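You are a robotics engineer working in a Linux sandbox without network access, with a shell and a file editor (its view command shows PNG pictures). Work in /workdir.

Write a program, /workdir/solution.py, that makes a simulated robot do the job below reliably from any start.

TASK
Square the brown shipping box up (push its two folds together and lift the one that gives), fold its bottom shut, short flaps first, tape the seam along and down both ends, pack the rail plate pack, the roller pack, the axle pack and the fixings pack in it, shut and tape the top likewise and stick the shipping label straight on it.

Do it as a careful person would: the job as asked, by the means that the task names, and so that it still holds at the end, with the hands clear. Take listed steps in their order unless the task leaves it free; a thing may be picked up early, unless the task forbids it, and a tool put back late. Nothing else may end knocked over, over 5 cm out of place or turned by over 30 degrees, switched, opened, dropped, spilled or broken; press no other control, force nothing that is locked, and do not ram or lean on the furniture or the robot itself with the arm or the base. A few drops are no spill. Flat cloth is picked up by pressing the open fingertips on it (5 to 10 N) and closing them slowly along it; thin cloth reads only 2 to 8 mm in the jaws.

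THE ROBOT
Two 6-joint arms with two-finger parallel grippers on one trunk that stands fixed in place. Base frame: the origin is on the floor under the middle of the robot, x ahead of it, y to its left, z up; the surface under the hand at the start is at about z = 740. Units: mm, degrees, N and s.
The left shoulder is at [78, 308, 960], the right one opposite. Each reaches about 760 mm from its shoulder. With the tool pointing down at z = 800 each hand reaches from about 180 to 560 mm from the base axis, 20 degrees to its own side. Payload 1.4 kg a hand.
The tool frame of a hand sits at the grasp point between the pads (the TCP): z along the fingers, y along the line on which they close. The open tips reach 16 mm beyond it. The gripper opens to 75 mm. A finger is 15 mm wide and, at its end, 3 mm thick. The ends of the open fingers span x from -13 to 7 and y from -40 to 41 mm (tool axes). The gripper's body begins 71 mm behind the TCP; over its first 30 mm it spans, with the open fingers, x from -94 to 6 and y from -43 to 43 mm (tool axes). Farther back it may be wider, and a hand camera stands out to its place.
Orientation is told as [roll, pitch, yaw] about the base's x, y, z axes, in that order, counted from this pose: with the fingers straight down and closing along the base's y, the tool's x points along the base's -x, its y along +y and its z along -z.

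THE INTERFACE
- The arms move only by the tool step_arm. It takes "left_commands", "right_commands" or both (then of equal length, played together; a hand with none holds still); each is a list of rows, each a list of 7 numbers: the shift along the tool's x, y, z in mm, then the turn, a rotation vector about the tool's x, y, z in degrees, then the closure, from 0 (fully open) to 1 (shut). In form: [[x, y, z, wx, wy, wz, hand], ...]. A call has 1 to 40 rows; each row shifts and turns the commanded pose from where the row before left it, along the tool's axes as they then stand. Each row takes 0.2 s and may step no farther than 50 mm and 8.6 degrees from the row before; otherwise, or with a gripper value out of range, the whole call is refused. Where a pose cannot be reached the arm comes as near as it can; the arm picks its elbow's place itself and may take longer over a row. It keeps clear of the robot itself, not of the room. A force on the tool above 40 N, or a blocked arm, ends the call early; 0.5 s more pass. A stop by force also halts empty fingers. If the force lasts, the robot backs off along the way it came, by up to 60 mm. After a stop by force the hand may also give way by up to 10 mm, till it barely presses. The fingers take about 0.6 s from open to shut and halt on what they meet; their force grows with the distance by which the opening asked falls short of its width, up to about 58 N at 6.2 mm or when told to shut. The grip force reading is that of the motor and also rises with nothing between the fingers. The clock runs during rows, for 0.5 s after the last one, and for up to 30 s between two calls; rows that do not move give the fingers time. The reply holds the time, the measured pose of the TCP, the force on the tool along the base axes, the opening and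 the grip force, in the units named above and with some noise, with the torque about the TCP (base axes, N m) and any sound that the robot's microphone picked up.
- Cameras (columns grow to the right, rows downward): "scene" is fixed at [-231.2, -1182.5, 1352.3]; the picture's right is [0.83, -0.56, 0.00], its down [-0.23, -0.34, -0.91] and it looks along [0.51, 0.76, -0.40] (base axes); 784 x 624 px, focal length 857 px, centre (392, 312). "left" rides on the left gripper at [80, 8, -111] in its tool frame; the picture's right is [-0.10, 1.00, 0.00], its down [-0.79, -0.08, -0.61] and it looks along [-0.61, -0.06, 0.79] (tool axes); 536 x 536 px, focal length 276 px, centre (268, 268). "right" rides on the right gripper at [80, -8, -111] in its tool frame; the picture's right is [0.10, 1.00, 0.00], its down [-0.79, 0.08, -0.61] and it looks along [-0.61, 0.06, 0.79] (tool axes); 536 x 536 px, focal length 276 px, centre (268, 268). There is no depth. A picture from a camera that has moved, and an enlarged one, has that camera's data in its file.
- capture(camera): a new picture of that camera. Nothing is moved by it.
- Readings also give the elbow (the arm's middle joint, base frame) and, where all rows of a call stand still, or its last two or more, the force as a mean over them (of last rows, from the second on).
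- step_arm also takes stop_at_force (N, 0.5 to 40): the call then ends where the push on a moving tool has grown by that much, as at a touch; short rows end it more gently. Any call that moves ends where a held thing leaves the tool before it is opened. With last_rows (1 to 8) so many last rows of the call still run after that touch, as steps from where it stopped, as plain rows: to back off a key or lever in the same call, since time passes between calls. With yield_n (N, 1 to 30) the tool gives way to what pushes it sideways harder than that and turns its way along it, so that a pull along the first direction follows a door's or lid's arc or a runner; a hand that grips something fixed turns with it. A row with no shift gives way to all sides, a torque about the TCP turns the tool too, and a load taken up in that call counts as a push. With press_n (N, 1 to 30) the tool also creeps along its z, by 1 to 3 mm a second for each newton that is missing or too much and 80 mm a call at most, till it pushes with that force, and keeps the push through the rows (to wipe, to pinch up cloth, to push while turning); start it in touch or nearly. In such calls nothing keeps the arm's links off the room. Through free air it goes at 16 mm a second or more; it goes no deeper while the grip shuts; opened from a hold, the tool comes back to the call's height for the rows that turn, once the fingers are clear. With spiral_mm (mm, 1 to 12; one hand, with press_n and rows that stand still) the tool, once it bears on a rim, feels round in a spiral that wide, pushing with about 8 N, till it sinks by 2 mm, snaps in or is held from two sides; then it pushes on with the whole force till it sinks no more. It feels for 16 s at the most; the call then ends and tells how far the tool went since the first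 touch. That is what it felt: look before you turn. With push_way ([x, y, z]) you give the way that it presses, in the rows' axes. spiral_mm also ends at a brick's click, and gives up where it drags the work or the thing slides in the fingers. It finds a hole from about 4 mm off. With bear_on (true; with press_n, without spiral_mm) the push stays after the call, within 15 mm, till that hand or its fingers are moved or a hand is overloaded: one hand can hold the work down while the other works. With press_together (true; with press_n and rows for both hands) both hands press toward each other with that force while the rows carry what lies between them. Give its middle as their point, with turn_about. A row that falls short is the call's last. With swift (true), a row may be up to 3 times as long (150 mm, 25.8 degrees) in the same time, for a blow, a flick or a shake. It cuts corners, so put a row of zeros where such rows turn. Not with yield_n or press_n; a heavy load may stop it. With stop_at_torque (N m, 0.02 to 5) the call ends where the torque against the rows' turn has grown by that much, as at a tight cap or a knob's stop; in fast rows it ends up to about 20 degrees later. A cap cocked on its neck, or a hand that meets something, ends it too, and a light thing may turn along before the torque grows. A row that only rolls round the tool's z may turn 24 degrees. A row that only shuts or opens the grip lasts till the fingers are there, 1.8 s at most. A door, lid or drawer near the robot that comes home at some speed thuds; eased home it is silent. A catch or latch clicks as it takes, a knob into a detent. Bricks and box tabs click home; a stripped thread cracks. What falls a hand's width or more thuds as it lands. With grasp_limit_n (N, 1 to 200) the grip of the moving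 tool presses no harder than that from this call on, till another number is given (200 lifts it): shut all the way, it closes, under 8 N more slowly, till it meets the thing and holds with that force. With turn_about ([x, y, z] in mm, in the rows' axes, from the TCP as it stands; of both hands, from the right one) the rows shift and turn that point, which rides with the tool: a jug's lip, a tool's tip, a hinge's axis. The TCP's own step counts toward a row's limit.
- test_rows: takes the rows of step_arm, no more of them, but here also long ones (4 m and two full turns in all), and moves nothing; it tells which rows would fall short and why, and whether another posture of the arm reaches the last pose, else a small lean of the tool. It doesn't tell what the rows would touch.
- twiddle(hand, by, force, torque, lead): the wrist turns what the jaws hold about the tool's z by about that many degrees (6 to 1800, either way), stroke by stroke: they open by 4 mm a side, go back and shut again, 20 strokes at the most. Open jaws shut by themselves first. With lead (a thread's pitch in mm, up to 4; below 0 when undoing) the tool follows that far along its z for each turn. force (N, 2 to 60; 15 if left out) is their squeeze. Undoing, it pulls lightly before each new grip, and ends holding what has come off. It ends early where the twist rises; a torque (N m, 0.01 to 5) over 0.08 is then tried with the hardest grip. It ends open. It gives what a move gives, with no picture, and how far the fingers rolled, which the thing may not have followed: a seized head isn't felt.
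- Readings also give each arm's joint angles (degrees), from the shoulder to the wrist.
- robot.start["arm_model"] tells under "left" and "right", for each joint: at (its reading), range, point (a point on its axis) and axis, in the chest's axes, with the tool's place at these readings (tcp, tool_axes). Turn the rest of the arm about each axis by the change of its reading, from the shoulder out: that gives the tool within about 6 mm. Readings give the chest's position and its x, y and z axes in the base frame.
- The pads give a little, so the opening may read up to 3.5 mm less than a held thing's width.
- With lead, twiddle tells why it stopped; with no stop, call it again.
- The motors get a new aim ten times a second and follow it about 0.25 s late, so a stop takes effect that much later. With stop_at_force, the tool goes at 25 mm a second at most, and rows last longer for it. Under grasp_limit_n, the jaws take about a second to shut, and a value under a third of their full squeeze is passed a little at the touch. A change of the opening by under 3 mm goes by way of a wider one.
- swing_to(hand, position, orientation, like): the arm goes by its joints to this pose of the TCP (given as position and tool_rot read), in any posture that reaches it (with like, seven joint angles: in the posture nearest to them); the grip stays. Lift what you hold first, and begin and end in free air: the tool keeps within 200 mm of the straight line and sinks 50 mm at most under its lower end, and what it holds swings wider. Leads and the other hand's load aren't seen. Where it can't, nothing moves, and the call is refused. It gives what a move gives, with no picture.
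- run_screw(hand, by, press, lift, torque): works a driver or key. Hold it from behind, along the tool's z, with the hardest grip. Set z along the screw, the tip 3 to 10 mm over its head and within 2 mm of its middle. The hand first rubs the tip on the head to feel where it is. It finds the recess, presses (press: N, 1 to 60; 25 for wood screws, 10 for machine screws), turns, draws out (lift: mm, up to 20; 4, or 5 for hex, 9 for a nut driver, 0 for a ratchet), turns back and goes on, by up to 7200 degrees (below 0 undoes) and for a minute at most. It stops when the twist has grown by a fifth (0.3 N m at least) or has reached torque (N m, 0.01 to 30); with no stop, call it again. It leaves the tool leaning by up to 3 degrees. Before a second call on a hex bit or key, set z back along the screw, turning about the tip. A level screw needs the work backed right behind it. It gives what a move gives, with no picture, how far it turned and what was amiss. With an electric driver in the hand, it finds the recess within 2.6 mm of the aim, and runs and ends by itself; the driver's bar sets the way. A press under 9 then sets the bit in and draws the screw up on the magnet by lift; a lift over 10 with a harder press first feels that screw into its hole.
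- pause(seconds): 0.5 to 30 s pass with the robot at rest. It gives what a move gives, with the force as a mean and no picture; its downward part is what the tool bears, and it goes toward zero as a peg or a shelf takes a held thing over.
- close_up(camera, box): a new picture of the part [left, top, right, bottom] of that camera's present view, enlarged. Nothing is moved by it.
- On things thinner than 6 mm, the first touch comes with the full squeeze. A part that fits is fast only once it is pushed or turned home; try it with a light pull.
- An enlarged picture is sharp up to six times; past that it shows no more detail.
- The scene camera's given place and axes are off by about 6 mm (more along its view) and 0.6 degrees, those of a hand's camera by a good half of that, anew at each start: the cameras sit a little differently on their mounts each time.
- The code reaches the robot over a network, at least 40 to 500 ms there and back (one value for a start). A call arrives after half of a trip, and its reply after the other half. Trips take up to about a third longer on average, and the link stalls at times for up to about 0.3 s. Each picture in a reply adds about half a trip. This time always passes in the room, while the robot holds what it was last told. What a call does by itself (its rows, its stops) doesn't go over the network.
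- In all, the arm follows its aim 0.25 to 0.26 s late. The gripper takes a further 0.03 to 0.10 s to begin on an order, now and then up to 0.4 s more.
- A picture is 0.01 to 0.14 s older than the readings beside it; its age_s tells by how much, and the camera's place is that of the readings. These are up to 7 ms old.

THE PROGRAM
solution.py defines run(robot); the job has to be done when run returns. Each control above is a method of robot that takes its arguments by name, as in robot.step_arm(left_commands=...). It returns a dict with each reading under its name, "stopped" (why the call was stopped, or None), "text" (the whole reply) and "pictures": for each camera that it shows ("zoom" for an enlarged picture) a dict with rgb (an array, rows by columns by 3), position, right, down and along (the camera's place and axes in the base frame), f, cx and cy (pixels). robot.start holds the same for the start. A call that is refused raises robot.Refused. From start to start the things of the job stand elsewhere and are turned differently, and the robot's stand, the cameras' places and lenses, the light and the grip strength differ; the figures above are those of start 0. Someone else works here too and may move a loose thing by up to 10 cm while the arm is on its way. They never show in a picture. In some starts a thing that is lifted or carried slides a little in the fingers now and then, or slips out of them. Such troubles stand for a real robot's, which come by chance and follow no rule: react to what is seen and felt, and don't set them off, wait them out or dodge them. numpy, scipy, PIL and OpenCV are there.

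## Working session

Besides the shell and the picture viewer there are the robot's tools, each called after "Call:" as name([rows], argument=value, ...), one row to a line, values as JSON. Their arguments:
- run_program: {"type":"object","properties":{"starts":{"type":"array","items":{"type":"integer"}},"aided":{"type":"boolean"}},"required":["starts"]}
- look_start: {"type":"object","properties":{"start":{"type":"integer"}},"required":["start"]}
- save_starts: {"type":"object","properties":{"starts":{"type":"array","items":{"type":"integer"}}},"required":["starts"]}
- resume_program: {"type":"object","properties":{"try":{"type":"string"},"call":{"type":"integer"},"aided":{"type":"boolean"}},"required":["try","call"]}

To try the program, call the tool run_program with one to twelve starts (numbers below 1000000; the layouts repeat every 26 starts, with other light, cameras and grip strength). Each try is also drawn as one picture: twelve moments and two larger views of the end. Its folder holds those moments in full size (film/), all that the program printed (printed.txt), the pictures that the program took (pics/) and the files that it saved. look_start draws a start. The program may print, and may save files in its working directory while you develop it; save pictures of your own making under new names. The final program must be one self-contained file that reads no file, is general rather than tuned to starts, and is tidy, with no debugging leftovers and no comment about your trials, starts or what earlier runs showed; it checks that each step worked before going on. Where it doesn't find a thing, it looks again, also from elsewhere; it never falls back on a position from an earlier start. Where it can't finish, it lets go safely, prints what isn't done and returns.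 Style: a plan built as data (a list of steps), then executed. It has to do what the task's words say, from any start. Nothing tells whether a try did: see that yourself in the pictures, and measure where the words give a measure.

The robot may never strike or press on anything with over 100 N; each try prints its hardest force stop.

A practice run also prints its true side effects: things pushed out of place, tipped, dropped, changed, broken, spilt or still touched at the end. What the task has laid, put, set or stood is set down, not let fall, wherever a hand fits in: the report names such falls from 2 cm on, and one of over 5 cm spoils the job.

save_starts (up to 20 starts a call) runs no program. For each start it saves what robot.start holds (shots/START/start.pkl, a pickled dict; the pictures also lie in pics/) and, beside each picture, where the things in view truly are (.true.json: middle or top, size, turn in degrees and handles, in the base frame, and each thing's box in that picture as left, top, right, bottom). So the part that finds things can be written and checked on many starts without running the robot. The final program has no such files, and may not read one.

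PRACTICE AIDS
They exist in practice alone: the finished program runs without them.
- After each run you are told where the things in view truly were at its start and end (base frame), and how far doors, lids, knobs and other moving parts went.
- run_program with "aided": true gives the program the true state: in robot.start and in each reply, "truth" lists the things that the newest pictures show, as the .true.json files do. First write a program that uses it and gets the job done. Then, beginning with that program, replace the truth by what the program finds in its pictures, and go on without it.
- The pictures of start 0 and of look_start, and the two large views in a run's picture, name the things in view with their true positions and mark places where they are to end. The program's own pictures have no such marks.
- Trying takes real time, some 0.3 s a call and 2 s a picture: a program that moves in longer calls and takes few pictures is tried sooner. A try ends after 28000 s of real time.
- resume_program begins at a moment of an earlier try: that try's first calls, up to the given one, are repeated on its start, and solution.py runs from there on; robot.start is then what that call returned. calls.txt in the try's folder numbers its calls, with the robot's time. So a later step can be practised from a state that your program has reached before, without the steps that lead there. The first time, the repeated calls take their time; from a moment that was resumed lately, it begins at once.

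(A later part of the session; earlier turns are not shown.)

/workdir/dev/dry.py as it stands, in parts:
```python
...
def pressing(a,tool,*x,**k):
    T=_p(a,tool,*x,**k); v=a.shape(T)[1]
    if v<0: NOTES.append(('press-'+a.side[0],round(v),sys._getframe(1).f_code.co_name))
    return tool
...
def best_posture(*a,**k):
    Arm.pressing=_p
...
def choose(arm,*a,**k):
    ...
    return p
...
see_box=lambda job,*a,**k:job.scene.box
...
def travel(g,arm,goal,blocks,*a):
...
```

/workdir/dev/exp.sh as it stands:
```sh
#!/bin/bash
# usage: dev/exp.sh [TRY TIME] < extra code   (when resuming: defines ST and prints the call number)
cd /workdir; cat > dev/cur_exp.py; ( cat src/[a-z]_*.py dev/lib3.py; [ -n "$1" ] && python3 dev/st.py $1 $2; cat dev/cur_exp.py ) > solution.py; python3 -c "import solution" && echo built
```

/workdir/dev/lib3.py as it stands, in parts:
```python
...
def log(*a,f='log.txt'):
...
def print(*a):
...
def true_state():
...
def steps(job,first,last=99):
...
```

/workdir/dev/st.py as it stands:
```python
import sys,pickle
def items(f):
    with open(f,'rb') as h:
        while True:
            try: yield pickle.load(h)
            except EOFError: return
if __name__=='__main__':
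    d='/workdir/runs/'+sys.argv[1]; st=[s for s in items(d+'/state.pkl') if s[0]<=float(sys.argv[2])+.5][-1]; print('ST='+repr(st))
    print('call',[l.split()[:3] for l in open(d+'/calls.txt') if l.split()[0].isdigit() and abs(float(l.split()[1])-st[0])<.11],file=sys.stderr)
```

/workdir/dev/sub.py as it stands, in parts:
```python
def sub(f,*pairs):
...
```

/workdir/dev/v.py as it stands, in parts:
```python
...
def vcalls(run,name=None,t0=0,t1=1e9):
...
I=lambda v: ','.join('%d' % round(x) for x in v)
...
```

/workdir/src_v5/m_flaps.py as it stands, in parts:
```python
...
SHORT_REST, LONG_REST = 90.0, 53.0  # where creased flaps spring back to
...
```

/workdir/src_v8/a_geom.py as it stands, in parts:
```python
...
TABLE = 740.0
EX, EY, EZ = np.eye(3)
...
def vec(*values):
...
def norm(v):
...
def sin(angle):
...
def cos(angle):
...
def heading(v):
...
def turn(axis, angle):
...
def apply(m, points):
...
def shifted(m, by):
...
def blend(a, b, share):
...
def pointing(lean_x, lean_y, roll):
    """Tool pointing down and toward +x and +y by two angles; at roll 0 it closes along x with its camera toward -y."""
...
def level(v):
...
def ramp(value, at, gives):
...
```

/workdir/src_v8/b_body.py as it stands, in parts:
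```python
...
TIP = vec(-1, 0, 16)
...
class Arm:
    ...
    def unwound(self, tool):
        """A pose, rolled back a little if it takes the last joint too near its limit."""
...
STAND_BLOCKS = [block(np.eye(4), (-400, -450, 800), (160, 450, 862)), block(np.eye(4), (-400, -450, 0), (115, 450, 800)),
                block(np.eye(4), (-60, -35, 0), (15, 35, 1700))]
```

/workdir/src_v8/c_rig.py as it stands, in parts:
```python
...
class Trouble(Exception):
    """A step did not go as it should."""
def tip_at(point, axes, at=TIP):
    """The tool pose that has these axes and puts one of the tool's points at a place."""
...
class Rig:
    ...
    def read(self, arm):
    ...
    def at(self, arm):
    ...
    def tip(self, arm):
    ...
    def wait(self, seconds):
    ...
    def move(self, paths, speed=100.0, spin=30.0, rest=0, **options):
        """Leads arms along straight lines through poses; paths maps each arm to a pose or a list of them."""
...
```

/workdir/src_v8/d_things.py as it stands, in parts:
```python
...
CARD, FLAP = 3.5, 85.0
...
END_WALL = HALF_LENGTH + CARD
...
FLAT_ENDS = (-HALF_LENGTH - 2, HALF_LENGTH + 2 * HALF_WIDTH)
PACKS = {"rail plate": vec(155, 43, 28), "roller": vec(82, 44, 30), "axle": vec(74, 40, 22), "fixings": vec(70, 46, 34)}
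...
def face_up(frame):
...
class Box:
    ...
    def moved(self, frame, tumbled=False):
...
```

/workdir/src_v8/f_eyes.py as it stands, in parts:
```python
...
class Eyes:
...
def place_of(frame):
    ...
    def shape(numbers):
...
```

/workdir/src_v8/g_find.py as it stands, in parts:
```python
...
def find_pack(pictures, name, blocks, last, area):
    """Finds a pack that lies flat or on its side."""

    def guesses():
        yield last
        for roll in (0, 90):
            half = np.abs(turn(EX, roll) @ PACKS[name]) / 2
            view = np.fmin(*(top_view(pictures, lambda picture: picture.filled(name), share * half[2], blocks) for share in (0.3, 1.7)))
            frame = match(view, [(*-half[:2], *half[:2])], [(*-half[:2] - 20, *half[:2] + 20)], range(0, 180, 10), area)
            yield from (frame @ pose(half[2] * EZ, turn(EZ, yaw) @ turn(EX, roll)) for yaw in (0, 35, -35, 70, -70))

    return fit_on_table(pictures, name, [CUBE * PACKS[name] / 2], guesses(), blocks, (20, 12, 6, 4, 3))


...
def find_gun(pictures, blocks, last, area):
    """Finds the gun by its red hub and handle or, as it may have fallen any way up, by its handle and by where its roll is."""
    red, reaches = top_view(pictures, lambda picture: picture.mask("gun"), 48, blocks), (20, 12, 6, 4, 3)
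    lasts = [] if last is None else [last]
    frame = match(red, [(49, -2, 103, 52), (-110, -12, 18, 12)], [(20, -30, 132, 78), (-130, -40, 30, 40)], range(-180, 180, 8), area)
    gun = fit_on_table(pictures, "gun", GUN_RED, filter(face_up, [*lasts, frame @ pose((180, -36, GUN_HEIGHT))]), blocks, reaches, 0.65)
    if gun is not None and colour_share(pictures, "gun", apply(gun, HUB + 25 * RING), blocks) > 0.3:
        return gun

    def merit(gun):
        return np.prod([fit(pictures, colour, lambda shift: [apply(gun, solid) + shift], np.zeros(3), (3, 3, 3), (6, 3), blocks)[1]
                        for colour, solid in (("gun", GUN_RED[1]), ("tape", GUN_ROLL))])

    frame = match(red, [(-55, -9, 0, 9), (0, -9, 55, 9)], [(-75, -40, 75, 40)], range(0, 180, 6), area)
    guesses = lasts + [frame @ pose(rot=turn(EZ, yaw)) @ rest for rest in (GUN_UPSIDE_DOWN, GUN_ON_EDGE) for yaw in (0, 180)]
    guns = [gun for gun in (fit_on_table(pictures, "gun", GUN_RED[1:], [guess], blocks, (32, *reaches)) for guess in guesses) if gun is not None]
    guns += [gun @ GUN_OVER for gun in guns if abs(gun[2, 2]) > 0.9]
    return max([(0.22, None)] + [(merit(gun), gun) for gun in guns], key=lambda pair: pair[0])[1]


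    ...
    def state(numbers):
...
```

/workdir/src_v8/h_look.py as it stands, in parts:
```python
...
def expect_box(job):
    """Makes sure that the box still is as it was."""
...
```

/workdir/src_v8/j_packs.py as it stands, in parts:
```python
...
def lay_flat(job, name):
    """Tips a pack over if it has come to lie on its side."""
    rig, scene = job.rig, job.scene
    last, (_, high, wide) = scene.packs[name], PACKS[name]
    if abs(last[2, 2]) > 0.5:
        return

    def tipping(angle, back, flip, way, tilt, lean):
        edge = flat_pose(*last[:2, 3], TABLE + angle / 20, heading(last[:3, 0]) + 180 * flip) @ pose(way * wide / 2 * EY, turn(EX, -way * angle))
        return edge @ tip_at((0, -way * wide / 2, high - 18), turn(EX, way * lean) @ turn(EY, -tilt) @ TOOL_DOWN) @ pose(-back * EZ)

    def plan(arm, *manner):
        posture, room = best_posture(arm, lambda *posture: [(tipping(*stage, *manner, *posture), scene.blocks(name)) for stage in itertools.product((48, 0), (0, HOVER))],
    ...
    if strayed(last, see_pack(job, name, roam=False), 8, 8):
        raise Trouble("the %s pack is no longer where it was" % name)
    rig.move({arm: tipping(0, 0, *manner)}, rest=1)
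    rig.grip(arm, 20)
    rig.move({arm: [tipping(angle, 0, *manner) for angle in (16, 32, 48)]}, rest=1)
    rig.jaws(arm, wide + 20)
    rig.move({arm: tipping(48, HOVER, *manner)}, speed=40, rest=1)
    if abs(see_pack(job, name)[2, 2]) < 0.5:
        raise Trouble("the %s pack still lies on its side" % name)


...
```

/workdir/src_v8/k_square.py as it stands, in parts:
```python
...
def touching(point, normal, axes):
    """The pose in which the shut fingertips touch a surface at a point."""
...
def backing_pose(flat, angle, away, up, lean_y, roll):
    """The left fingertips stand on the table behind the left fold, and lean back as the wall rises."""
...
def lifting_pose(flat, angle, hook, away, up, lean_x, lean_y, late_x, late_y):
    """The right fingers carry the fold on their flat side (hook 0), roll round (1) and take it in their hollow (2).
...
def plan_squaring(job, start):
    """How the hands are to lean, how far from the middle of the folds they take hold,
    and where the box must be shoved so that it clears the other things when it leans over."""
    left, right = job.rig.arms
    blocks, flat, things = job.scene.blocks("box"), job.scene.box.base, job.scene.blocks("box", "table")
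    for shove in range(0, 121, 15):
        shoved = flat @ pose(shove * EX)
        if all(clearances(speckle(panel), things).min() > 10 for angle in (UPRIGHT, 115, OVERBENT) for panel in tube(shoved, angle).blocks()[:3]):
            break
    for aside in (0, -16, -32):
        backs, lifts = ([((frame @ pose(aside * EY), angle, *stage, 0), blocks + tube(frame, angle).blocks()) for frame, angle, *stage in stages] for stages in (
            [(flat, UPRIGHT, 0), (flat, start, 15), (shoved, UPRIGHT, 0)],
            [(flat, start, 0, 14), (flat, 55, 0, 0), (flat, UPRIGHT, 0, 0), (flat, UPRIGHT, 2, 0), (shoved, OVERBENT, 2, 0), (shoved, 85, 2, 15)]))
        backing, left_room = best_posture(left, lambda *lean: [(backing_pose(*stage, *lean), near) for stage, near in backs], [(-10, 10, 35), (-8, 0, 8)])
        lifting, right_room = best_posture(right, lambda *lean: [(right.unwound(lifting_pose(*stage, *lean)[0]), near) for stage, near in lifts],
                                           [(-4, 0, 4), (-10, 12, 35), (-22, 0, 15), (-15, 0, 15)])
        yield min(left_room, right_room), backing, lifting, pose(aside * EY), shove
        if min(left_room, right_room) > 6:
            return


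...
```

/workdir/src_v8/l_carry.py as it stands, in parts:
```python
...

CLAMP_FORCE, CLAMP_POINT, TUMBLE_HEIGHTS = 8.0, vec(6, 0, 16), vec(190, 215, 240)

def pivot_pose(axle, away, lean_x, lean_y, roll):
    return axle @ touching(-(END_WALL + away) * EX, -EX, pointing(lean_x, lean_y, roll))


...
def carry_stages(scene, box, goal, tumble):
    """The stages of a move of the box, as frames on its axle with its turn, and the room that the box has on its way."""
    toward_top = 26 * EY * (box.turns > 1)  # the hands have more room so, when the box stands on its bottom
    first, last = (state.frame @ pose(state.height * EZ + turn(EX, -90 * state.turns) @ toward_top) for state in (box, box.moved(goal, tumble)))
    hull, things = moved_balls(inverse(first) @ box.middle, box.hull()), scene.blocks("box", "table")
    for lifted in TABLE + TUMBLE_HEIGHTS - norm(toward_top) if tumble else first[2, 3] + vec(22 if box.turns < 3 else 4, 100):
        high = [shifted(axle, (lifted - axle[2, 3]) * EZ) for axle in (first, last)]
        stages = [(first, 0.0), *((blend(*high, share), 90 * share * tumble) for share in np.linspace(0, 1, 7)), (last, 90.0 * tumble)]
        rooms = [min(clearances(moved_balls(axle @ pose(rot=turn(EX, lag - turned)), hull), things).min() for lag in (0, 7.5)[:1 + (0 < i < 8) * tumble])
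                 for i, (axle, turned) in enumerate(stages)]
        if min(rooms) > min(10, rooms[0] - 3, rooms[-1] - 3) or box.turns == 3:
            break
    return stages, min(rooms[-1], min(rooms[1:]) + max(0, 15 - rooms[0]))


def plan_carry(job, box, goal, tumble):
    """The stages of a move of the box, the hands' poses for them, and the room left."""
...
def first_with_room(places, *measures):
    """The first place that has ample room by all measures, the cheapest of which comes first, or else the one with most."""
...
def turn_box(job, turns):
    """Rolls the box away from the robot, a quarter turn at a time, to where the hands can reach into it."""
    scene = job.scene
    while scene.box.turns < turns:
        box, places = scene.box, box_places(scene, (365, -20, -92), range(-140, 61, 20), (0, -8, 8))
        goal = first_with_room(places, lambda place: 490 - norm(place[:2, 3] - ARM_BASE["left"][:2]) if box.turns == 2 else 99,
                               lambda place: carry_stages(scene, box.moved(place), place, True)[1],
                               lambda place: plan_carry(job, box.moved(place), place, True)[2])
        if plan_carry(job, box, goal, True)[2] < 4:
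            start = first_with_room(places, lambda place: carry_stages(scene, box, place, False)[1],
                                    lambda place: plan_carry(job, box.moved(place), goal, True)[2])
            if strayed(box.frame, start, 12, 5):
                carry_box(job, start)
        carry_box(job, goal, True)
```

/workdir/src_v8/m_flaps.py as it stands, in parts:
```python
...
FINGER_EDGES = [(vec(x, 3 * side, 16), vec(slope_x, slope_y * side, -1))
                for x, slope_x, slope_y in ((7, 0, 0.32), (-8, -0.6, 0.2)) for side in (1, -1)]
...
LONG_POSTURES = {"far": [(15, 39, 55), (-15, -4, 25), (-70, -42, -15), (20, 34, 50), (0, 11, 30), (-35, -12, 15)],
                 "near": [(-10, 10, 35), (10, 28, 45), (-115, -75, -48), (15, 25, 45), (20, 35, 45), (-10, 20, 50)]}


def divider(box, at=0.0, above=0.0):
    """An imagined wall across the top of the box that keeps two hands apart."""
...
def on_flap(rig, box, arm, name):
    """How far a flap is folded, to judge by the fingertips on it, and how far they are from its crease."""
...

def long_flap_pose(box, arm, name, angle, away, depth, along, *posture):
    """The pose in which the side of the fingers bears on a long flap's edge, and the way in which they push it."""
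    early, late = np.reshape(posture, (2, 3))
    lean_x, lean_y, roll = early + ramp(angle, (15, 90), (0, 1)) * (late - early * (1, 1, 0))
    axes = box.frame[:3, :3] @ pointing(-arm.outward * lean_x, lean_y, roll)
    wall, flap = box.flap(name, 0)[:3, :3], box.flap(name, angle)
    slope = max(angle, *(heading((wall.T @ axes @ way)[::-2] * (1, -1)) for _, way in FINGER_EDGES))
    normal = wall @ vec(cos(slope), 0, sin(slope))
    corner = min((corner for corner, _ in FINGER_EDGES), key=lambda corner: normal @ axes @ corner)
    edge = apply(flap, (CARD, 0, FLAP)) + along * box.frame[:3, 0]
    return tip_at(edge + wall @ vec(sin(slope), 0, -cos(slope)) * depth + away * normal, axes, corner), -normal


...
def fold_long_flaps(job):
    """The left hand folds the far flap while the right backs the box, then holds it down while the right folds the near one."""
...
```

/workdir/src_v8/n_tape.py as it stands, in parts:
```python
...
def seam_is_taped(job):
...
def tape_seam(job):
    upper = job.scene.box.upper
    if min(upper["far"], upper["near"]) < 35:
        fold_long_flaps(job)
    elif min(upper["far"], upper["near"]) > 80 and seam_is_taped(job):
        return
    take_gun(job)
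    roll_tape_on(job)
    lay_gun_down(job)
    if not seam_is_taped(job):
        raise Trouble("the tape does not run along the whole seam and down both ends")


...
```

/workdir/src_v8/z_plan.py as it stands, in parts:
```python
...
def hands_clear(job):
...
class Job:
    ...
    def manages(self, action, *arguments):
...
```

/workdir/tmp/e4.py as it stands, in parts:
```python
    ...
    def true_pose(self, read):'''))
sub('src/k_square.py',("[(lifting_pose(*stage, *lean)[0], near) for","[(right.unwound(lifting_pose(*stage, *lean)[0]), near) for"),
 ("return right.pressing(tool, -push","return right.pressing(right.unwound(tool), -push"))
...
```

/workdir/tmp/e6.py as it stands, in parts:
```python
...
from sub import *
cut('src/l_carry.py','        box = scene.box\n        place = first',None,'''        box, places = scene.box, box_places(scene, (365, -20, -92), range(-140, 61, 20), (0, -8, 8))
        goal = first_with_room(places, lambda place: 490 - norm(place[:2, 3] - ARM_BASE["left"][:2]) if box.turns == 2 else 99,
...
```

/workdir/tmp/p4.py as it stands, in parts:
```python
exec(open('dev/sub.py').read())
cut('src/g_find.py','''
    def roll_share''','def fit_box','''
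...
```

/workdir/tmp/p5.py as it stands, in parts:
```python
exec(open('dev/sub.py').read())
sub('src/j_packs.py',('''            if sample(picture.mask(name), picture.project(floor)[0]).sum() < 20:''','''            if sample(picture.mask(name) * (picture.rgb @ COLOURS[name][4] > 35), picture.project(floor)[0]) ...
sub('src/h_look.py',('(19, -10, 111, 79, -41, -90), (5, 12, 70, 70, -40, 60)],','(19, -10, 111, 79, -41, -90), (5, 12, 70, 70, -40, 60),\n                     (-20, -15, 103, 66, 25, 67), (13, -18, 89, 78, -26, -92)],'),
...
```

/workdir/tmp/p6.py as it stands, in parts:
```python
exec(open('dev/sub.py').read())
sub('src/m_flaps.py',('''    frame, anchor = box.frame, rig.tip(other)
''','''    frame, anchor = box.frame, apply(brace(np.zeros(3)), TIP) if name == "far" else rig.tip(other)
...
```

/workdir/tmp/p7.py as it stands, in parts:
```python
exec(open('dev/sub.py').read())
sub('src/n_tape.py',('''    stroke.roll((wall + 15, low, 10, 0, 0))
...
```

```bash
cd /workdir && cat dev/sub.py
python3 - <<'E'
exec(open('dev/sub.py').read())
import re
s=open('src/m_flaps.py').read()
i=s.index('def long_flap_pose')
s=s[:i]+'''def long_flap_pose(box, arm, name, angle, away, depth, *posture):
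    """The pose in which the side of the fingers bears on a long flap's edge, and the way in which they push it."""
    early, late = np.reshape(posture, (2, 3))
    lean_x, lean_y, roll = early + ramp(angle, (15, 90), (0, 1)) * (late - early * (1, 1, 0))
    axes = box.frame[:3, :3] @ pointing(-arm.outward * lean_x, lean_y, roll)
    wall, flap = box.flap(name, 0)[:3, :3], box.flap(name, angle)
    slope = max(angle, *(heading((wall.T @ axes @ way)[::-2] * (1, -1)) for _, way in FINGER_EDGES))
    normal = wall @ vec(cos(slope), 0, sin(slope))
    corner = min((corner for corner, _ in FINGER_EDGES), key=lambda corner: normal @ axes @ corner)
    edge = apply(flap, (CARD, 0, FLAP)) - 20 * box.frame[:3, 0]
    return tip_at(edge + wall @ vec(sin(slope), 0, -cos(slope)) * depth + away * normal, axes, corner), -normal


def unless_too_steep(tool, push):
    """Sinks a pose, so that it will not be chosen, if the fingers would ride up over an upright edge in it."""
    excess = max(0.0, -push[2] - sin(32))
    return shifted(tool, -EZ * (200 * excess + 20 * (excess > 0)))


def plan_long_flap(job, arm, name):
    box, blocks = job.scene.box, job.scene.blocks("box")
    checks = [(angle, away, depth, blocks + box.blocks(**{name: angle}))
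              for angle, away, depth in ((0, 0, 20), (90, 0, 20), (0, 25, 20), (15, 0, 36), (50, 0, 20))]

    def cases(*posture):
        for angle, away, depth, near in checks:
            tool, push = long_flap_pose(box, arm, name, angle, away, depth, *posture)
            yield tool if angle else unless_too_steep(tool, push), near

    posture = choose(arm, cases, LONG_POSTURES[name], tries=200)
    return lambda angle, away=0, depth=20: long_flap_pose(job.scene.box, arm, name, angle, away, depth, *posture)


def plan_bracing(job, arm, wall, others):
    """As for a long flap, but with the fingers on the upper edge of the wall under it."""

    def bracing(away, *lean):
        tool, push = long_flap_pose(job.scene.box, arm, wall, 0, away, BRACE_DEPTHS[wall], *lean, *lean)
        return shifted(tool, -FLAP * EZ), push

    blocks = job.scene.blocks()
    posture = choose(arm, lambda *lean: [(unless_too_steep(*bracing(away, *lean)), blocks, others) for away in (0, 30)], BRACE_POSTURES[wall])
    return lambda away: bracing(away, *posture)


def push_long_flap(job, arm, name, way, rest, toward):
    """Folds a long flap with no more force than it takes. The other hand meets that force, and feels where the box is."""
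    rig, box = job.rig, job.scene.box
    other, frame, force, angle = rig.other(arm), box.frame, 3.5, ramp(box.upper[name], (10, 50), (0, 40))
    depth = 20 + angle / 6
    rig.move({arm: [way(angle, 15, depth)[0], way(angle, 0, depth)[0]], other: rest}, speed=70, rest=1)
    for _ in range(20):
        push = way(min(angle + 6, 90))[1] * force
        rig.move({arm: arm.pressing(way(min(angle + ramp(force, (7, 10), (12, 5)), 92), 0, depth)[0], push),
                  other: other.pressing(rest, toward * norm(level(push)) / norm(level(toward)))}, speed=70, rest=1)
        box.frame = shifted(frame, frame[:3, 1] * (toward @ (rig.tip(other) - apply(rest, TIP))) / (toward @ frame[:3, 1]))
        before, (angle, radius) = angle, on_flap(rig, box, arm, name)
        force = min(16.0 if angle - before < 22 else 4.5, max(2.5, force + ramp(angle - before, (2, 10, 14, 22), (1.8, 0, 0, -1.8))))
        depth = max(12.0, depth - max(0.0, 56 - radius) / 2)
        if not 36 < radius < FLAP or angle > 105:
            break
        if angle > 84:
            return
    rig.move({arm: [rig.at(arm), shifted(rig.at(arm), (TABLE + box.top + FLAP + 10 - rig.tip(arm)[2]) * EZ)], other: rest})
    raise Trouble("the %s flap does not fold" % name)


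def fold_long_flap(job, name):
    """One hand folds a long flap and holds it down till its crease has set, while the other backs the opposite wall."""
    rig, scene = job.rig, job.scene
    arm, other, wall = (*rig.arms, "near") if name == "far" else (*rig.arms[::-1], "far")
    way = plan_long_flap(job, arm, name)
    bracing = plan_bracing(job, other, wall, np.vstack([arm.shape(way(angle)[0], 0)[0] for angle in (0, 50, 90)]))
    rig.travel(other, bracing(30)[0], scene.blocks(), 0)
    rig.travel(arm, way(0, 25)[0], scene.blocks(), 0)
    box = expect_box(job)
    push_long_flap(job, arm, name, way, *bracing(0))
    rig.move({arm: arm.pressing(way(90, 0, 22)[0], -10 * EZ), other: bracing(0)[0]})
    rig.wait(15)
    rig.move({arm: [way(angle, away, 22)[0] for angle, away in ((70, 0), (50, 0), (45, 30))], other: bracing(30)[0]}, rest=2)
    scene.doubts = [box.moved(box.frame)]
    box.upper[name] = LONG_REST
    if see_box(job).upper[name] < 40:
        raise Trouble("the %s flap springs back too far" % name)


'''
s=s.replace('''(20, 35, 45), (-10, 20, 50)]}
''','''(20, 35, 45), (-10, 20, 50)]}
BRACE_POSTURES = {"far": [(15, 39, 60), (-25, -8, 20), (-70, -30, 15)], "near": [(-10, 15, 50), (40, 52, 65), (-90, 0, 90)]}
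BRACE_DEPTHS = {"far": 22.0, "near": 14.0}
''')
open('src/m_flaps.py','w').write(s)
E
grep -n 'fold_long_flaps' src/*.py dev/*.py; cat dev/dry.py | head -50; cat dev/scan.py | head -40
```

```text
def sub(f,*pairs):
    f='/workdir/'+f; s=open(f).read()
    for a,b in pairs:
        assert a in s,(f,a); s=s.replace(a,b)
    open(f,'w').write(s)
def cut(f,a,b,new):
    """replace from marker a up to (not including) marker b (None = end)"""
    f='/workdir/'+f; s=open(f).read(); i=s.index(a); j=len(s) if b is None else s.index(b,i+1)
    open(f,'w').write(s[:i]+new+s[j:])
src/n_tape.py:329:        fold_long_flaps(job)
src/z_plan.py:59:            ("fold the %s's long flaps" % end, fold_long_flaps), ("tape the %s" % end, tape_seam)]
# kinematic dry run of the whole plan with perfect sight: python3 dev/dry.py LAYOUT...
exec(open('/workdir/dev/scan.py').read())
import traceback,os
_p=Arm.pressing; NOTES=[]
def pressing(a,tool,*x,**k):
    T=_p(a,tool,*x,**k); v=a.shape(T)[1]
    if v<0: NOTES.append(('press-'+a.side[0],round(v),sys._getframe(1).f_code.co_name))
    return tool
Arm.pressing=pressing; Arm.against_load=lambda a,t,g:t
_b=best_posture
def best_posture(*a,**k):
    Arm.pressing=_p
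    try: return _b(*a,**k)
    finally: Arm.pressing=pressing
def choose(arm,*a,**k):
    p,r=best_posture(arm,*a,**k)
    if r<2: NOTES.append(('choose-'+arm.side[0],round(r),sys._getframe(1).f_code.co_name))
    return p
class Mock:
    class Refused(Exception): pass
    def __init__(s):
        s.r=dict(text='',stopped=None,time=0.); s.A={k:Arm(k) for k in SIDES}; s.T={k:s.A[k].read_pose(lookout(s.A[k])) for k in SIDES}; s.job=None
        for k in SIDES: s.r.update({k+'_width':0,k+'_finger_force':0,k+'_wrist_force':[0,0,0]})
    def step_arm(s,left_commands=None,right_commands=None,**kw):
        g=s.job.rig; f=sys._getframe(2); tag=f.f_code.co_name+':%d'%f.f_lineno*0
        while f.f_code.co_name in('travel','settle','jaws','grip','roll'): f=f.f_back
        tag=f.f_code.co_name
        for i in range(len(left_commands or right_commands)):
            s.r['time']+=.2
            for k,rows in (('left',left_commands),('right',right_commands)):
                if rows: r=rows[i]; s.T[k]=s.T[k]@small_pose(r[:6]); s.r[k+'_width']=75*(1-r[6])
            if i%2: continue
            sh={A.side:A.shape(A.true_pose(s.T[A.side])) for A in g.arms}
            bl=s.job.scene.blocks(*[A.load.name for A in g.arms],'label','box' if tag in('carry_box','square_box','bend','push_long_flap','squeeze') else '')
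            for k,v in (('reach-l',sh['left'][1]),('reach-r',sh['right'][1]),('arms',between(sh['left'][0][:ARM_COUNT],sh['right'][0])),*[('hit-'+k[0],clearances(sh[k][0][FINGER_COUNT:ARM_COUNT],bl).min()) for k in SIDES],
                        *[('load-'+k[0],clearances(sh[k][0],s.job.scene.fixtures()).min()) for k in SIDES]):
                if v<0: NOTES.append((k,round(v),tag))
        s.r['time']+=.7
        return s.pause(0)
    def pause(s,seconds):
        s.r['time']+=seconds
        for k in SIDES:
            s.r[k+'_position']=list(s.T[k][:3,3]); s.r[k+'_tool_rot']=list(Rotation.from_matrix(s.T[k][:3,:3]@TOOL_DOWN).as_euler('xyz',degrees=True))
        return dict(s.r)
see_pack=lambda job,name,*a,**k:job.scene.packs[name]
see_gun=lambda job,*a,**k:job.scene.gun
PLAN=[s for s in PLAN if s[1] not in(centre_in_box,check_label)]
_d=swing_handle_in
def swing_handle_in(job): _d(job); print('  swing'); job.scene.gun=job.scene.gun@pose((-100,50,0),turn(EZ,-25))@pose((100,-50,0))
expect_gun=check_pack_in_hand=check_gun_in_hand=check_label=lambda *a:None
import sys,glob,time; sys.path.insert(0,'/workdir/dev')
exec(''.join(open(f).read() for f in sorted(glob.glob('/workdir/src/*.py'))))
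from truth import *
np.set_printoptions(precision=1,suppress=True,linewidth=170)
from types import SimpleNamespace as NS
def fake():
    l,r=Arm('left'),Arm('right'); return NS(rig=NS(arms=(l,r),left=l,right=r),scene=Scene())
def layout(n):
    j=fake(); t=truth(n); s=j.scene; s.left_edge=392
    if 'brown shipping box' in t: b=t['brown shipping box']; s.flat=flat_pose(*b['centre'][:2],740,b['yaw'])
    else: b=t['brown shipping box inside']; s.flat=flat_pose(*b['top'][:2],740,b['yaw'])@pose((0,45,0))
    b=t['shipping label']; s.feeder=flat_pose(*b['centre'][:2],740,b['yaw']+90)
    s.packs={k:flat_pose(*t[k+' pack']['centre'],t[k+' pack']['yaw']) for k in PACKS}
    lo=min([apply(s.flat,[(u,-136,0) for u in(-120,290)])[:,0].min()]+[apply(F,CUBE*PACKS[k]/2)[:,0].min() for k,F in s.packs.items()]); s.front_edge=lo-10
    s.board=flat_pose(apply(s.flat,[(u,136,0) for u in(-120,290)])[:,0].max()+40,apply(s.flat,(85,0,0))[1]+60,740,-3)
    s.gun=flat_pose(*(apply(s.flat,(290,0,0))[:2]+(190,-170)),769,5)
    s.box=tube(s.flat,0); s.gun_home=s.gun; s.board[0,3]=max(s.board[0,3],*[F[0,3]+75 for F in s.packs.values() if F[1,3]<-30],0)
    s.board[1,3]=min(s.board[1,3],s.feeder[1,3]-290) if s.feeder[0,3]+90>s.board[0,3] else s.board[1,3]
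    return j
_layout=layout
def layout(n):
    import pickle
    from st import items
    def unplain(o):
        if isinstance(o,tuple):
            if o[0]=='np': return np.array(o[1]) if o[1]!=[] else np.zeros((0,4))
            x=object.__new__(globals()[o[0]]); x.__dict__.update(unplain(o[1])); return x
        if isinstance(o,dict): return {k:unplain(v) for k,v in o.items()}
        return [unplain(v) for v in o] if isinstance(o,list) else o
    for f in sorted(glob.glob('/workdir/runs/*/state.pkl'))[::-1]:
        if int(f.split('start')[1].split('/')[0])%26==n and int(f.split('/')[3][:3])>=57:
            for st in items(f):
                s=unplain(st[2])
                if s.gun_home is not None:
                    if st[0]>140: break
                    j=fake(); j.scene.__dict__.update(s.__dict__); return j
    print('(made-up scene)'); return _layout(n)
```

```bash
cd /workdir && python3 - <<'E'
exec(open('dev/sub.py').read())
sub('src/n_tape.py',('''    if min(upper["far"], upper["near"]) < 35:
        fold_long_flaps(job)
    elif min(upper["far"], upper["near"]) > 80 and seam_is_taped(job):
        return
''','''    if min(upper["far"], upper["near"]) > 80 and seam_is_taped(job):
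        return
    for name in LONG_POSTURES:
        if upper[name] < 35:
            fold_long_flap(job, name)
'''))
sub('src/z_plan.py',('''            ("fold the %s's long flaps" % end, fold_long_flaps), ("tape the %s" % end, tape_seam)]''',
'''            *[("fold the %s's %s long flap" % (end, name), fold_long_flap, name) for name in LONG_POSTURES], ("tape the %s" % end, tape_seam)]'''))
sub('src/l_carry.py',('CLAMP_FORCE, CLAMP_POINT, TUMBLE_HEIGHTS = 8.0','CLAMP_FORCE, CLAMP_POINT, TUMBLE_HEIGHTS = 9.5'),
('touching(-(END_WALL + away) * EX, -EX,','touching(vec(-END_WALL - away, 0, -5), -EX,'),
('first[2, 3] + vec(22 if box.turns < 3 else 4, 100):','first[2, 3] + (vec(22, 100) if box.turns % 3 else vec(4)):'),
(' or box.turns == 3:\n            break',':\n            break'),
('''        if plan_carry(job, box, goal, True)[2] < 4:
            start = first_with_room(places, lambda''','''        if plan_carry(job, box, goal, True)[2] < 1:
            nearby = [blend(box.frame, goal, share) for share in (0.3, 0.6)]
            start = first_with_room(nearby + places, lambda'''))
sub('src/g_find.py',('''    """Finds a pack that lies flat or on its side."""''','''    """Finds a pack that lies flat, lies on its side or stands on its end."""'''),
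('''        for roll in (0, 90):
            half = np.abs(turn(EX, roll) @ PACKS[name]) / 2''','''        for attitude in (np.eye(3), turn(EX, 90), turn(EY, 90)):
            half = np.abs(attitude @ PACKS[name]) / 2'''),
('turn(EZ, yaw) @ turn(EX, roll)) for yaw','turn(EZ, yaw) @ attitude) for yaw'),
('[(merit(gun), gun) for gun in guns]','[(merit(gun) / (1 + face_up(gun)), gun) for gun in guns]'))
sub('src/j_packs.py',('''    """Tips a pack over if it has come to lie on its side."""
    rig, scene = job.rig, job.scene
    last, (_, high, wide) = scene.packs[name], PACKS[name]
''','''    """Tips a pack over if it has come to rest on its side or its end."""
    rig, scene, last = job.rig, job.scene, job.scene.packs[name]
    high, wide = abs(last[2, :3] @ PACKS[name]), PACKS[name][2]
'''),('heading(last[:3, 0]) + 180 * flip','heading(last[:3, 2]) + 90 + 180 * flip'),('pack still lies on its side','pack still does not lie flat'))
sub('src/k_square.py',('''        backing, left_room = best_posture(left, lambda *lean: [(backing_pose(*stage, *lean), near) for stage, near in backs], [(-10, 10, 35), (-8, 0, 8)])
''','''
        def backing_cases(*lean):
            cases = [(backing_pose(*stage, *lean), near) for stage, near in backs]
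            return cases + [(left.pressing(cases[1][0], push * flat[:3, 0] - 8 * EZ), STAND_BLOCKS) for push in (6, 16)]

        backing, left_room = best_posture(left, backing_cases, [(-28, 5, 35), (-8, 0, 8)])
'''))
E
cat > tmp/s7.py <<'E'
exec(open('dev/v.py').read())
for t,n,a in vcalls('066_start68','find_pack',845,870):
    if a[1]=='fixings': r=find_pack(*a); print(t,len(a[0]),None if r is None else (I(r[:3,3]),r[2,:3]))
job=state('066_start59',180)
for p in plan_squaring(job,0): print(round(p[0]),p[1],p[2],p[3][:3,3],p[4])
E
python3 tmp/s7.py; sed -n 50,100p dev/dry.py
```

```text
847.5 3 ('413,355,775', array([-1.,  0.,  0.]))
847.5 3 ('413,355,775', array([-1.,  0.,  0.]))
856.6 3 ('413,355,775', array([-1.,  0.,  0.]))
862.7 6 ('413,355,775', array([-1.,  0.,  0.]))
0 [-0.9  8. ] [ 2.6 24.8 -1.   0.4] [0. 0. 0.] 30
2 [-0.9  8. ] [ 4.  35.  -0.3  0.1] [ -0. -16.  -0.] 30
6 [-6.5  2.2] [ 2.8 27.   5.2  0.5] [ -0. -32.  -0.] 30
expect_gun=check_pack_in_hand=check_gun_in_hand=check_label=lambda *a:None
see_box=lambda job,*a,**k:job.scene.box
seek=lambda job,*a,**k:job.scene.feeder
taped=fit_on_table=lambda *a,**k:True
views=lambda *a:[[]]
_fs=fold_short_flaps
def _both(job): spread_long_flaps(job); _fs(job)
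PLAN=[(s[0],_both) if s[1] is _fs and "top" in s[0] else s for s in PLAN]
label_in_fingers=lambda job: job.rig.at(job.rig.left)@inverse(job.rig.left.load.grip)@pose(114*EX)
_g=Rig.grip
def grip(g,arm,f):
    _g(g,arm,f); l=sys._getframe(1).f_locals; arm.opening=l.get('width',22 if 'side' not in l else 2)-2; return arm.opening
Rig.grip=grip
_r=Stroke.roll
def roll(s,*st,**k):
    p=_r(s,*st,**k)
    return p-(10*(p[2]>s.scene.box.top+8 and p[0]>130),0,5*(p[0]<-145))
Stroke.roll=roll
_s=open('/workdir/dev/lib3.py').read(); exec(_s[_s.index('def explain'):_s.index("@hook(Rig,'travel')")]); I=lambda v: ','.join('%d' % round(x) for x in v)
_t=Rig.travel
def travel(g,arm,goal,blocks,*a):
    try: _t(g,arm,goal,blocks,*a)
    except Trouble as t: raise Trouble('no way '+explain(g,arm,goal,blocks))
Rig.travel=travel
def dry_job(n):
    m=Mock(); job=m.job=NS(rig=Rig(m),scene=layout(n).scene,eyes=NS(shoot=lambda *a:0,look=lambda *a:0),manages=lambda *a:True); return job
def dry_step(job,text,f,*a):
    NOTES.clear(); t=time.time(); t0=job.rig.reply['time']; err=''
    try: f(job,*a)
    except Trouble as e: err='TROUBLE %s @%s'%(e,[x.name for x in traceback.extract_tb(e.__traceback__)][-3:])
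    w={}
    for k,v,tag in NOTES: w[k+'@'+tag]=min(v,w.get(k+'@'+tag,99))
    return w,err,job.rig.reply['time']-t0,time.time()-t
if __name__=='__main__' and 'dry' in sys.argv[0]:
  for n in map(int,sys.argv[1:]):
    job=dry_job(n); T=time.time(); places=[]
    for text,*step in PLAN[1:]:
        w,err,st,ct=dry_step(job,text,*step); b=tuple(int(v) for v in place_of(job.scene.box.frame).round())
        if b not in places[-1:]: places.append(b)
        if w or err or os.environ.get('V'): print(' ',n,text[:24],w,err,*(['%d+%ds'%(st,ct)] if os.environ.get('V') else []))
        if err: break
    print(n,'sim %d cpu %d'%(job.rig.reply['time'],time.time()-T),*places,flush=True)
```

```bash
cd /workdir && sed -i "s/'bend','push_long_flap','squeeze'/'bend','push_long_flap','fold_long_flap','squeeze'/; s/    if r<2: NOTES.append(('choose-'/    if sys._getframe(1).f_code.co_name=='plan_bracing' and arm.side=='left': print('   brace',round(r),p.round())\n    if r<2: NOTES.append(('choose-'/" dev/dry.py && (python3 dev/dry.py 11 > tmp/d1.txt 2>&1 & python3 dev/dry.py 15 > tmp/d2.txt 2>&1; wait; cat tmp/d1.txt tmp/d2.txt | cut -c1-220)
```

```text
   brace 24 [ 50. -11. -70.]
   brace 27 [ 43.  -7. -70.]
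11 sim 888 cpu 57 (510, -204, -93) (511, -197, -93) (449, -20, -92) (449, -165, -57) (449, 40, -92) (449, -150, -57) (449, -240, -62)
   brace 23 [ 50.  -8. -70.]
   brace 27 [ 49. -19. -70.]
15 sim 852 cpu 50 (515, -169, -96) (523, -87, -96) (453, -20, -92) (453, -165, -57) (423, 0, -92) (453, -150, -57)
```

```bash
cd /workdir && cat > tmp/e4.py <<'E'
def trial(job, tag, lx=30, rx=0, ry=None, rup=0, lup=0):
    rig, scene = job.rig, job.scene; left, right = rig.arms
    flat = scene.box.base
    if not hasattr(job,'sq'): job.sq = max(plan_squaring(job, 0), key=lambda plan: plan[0])
    room, bl, ll, aside, shove = job.sq
    ll = ll.copy(); ll[0] += rx
    if ry is not None: ll[1] = ry
    def backing(away=0, up=0): return flat @ aside @ touching(vec(FLAT_ENDS[0]-5-away, 0, up), EZ, pointing(lx, *bl))
    def lifting(angle, push=0, down=0, away=0, up=0):
        tool, contact = lifting_pose(flat @ aside, angle, 0, away, up+rup, *ll)
        return right.pressing(right.unwound(tool), -push*flat[:3,0]-down*EZ, contact)
    def sq(*stages, rest=1):
        rig.move({left:[left.pressing(backing(), 0.8*p*flat[:3,0]-ramp(p,(3,12),(3,8))*EZ) for a,p,d in stages], right:[lifting(*s) for s in stages]}, speed=80, spin=40, rest=rest)
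    rig.travel(left, backing(15, 40), scene.blocks(), 0); rig.travel(right, lifting(0, away=14, up=45), scene.blocks(), 0)
    flat = see_box(job, roam=False).base; out=[true_state().split()[0]]
    rig.move({left:[backing(12,4),backing(0,2)], right:[lifting(0,away=14),lifting(0,away=6,up=-1)]}, speed=60)
    sq((0,0,0 if rup else 1),(0,7,0 if rup else 1.5))
    z0=rig.tip(right)[2]-TABLE
    for p in (7,10,13,16,19):
        sq((8,p,0),rest=4); out.append('%s/%d'%(true_state().split()[0],norm(rig.force(right))))
    log('!! trial',tag,*out,'z%d,%d'%(rig.tip(left)[2]-TABLE,z0))
    sq((8,8,0),(0,6,0),(0,0,0))
    rig.move({left:[backing(8,4),backing(15,40)],right:[lifting(0,away=14),lifting(0,away=14,up=45)]})
    see_box(job, roam=False)
def run(robot):
    job=Job(robot)
    steps(job,0,2)
    x,y,yaw=place_of(job.scene.box.frame)
    if abs(yaw+87)<6 and x<500:
        for tag,k in (('base',{}),('r+8',dict(rx=8)),('r-22',dict(rx=-22,rup=4)),('l45',dict(lx=42)),('l20',dict(lx=20)),('r-10',dict(rx=-10)),('base',{})):
            if not job.manages(lambda job:trial(job,tag,**k)): job.manages(let_go); job.manages(look_again)
        hands_clear(job)
    steps(job,2,8)
E
dev/exp.sh < tmp/e4.py; (python3 dev/dry.py 0 1 2 3 4 5 6 7 8 9 10 12 > tmp/d1.txt 2>&1 &  python3 dev/dry.py 13 14 16 17 18 19 20 21 22 23 24 25 > tmp/d2.txt 2>&1 & )
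```

```text
built
```

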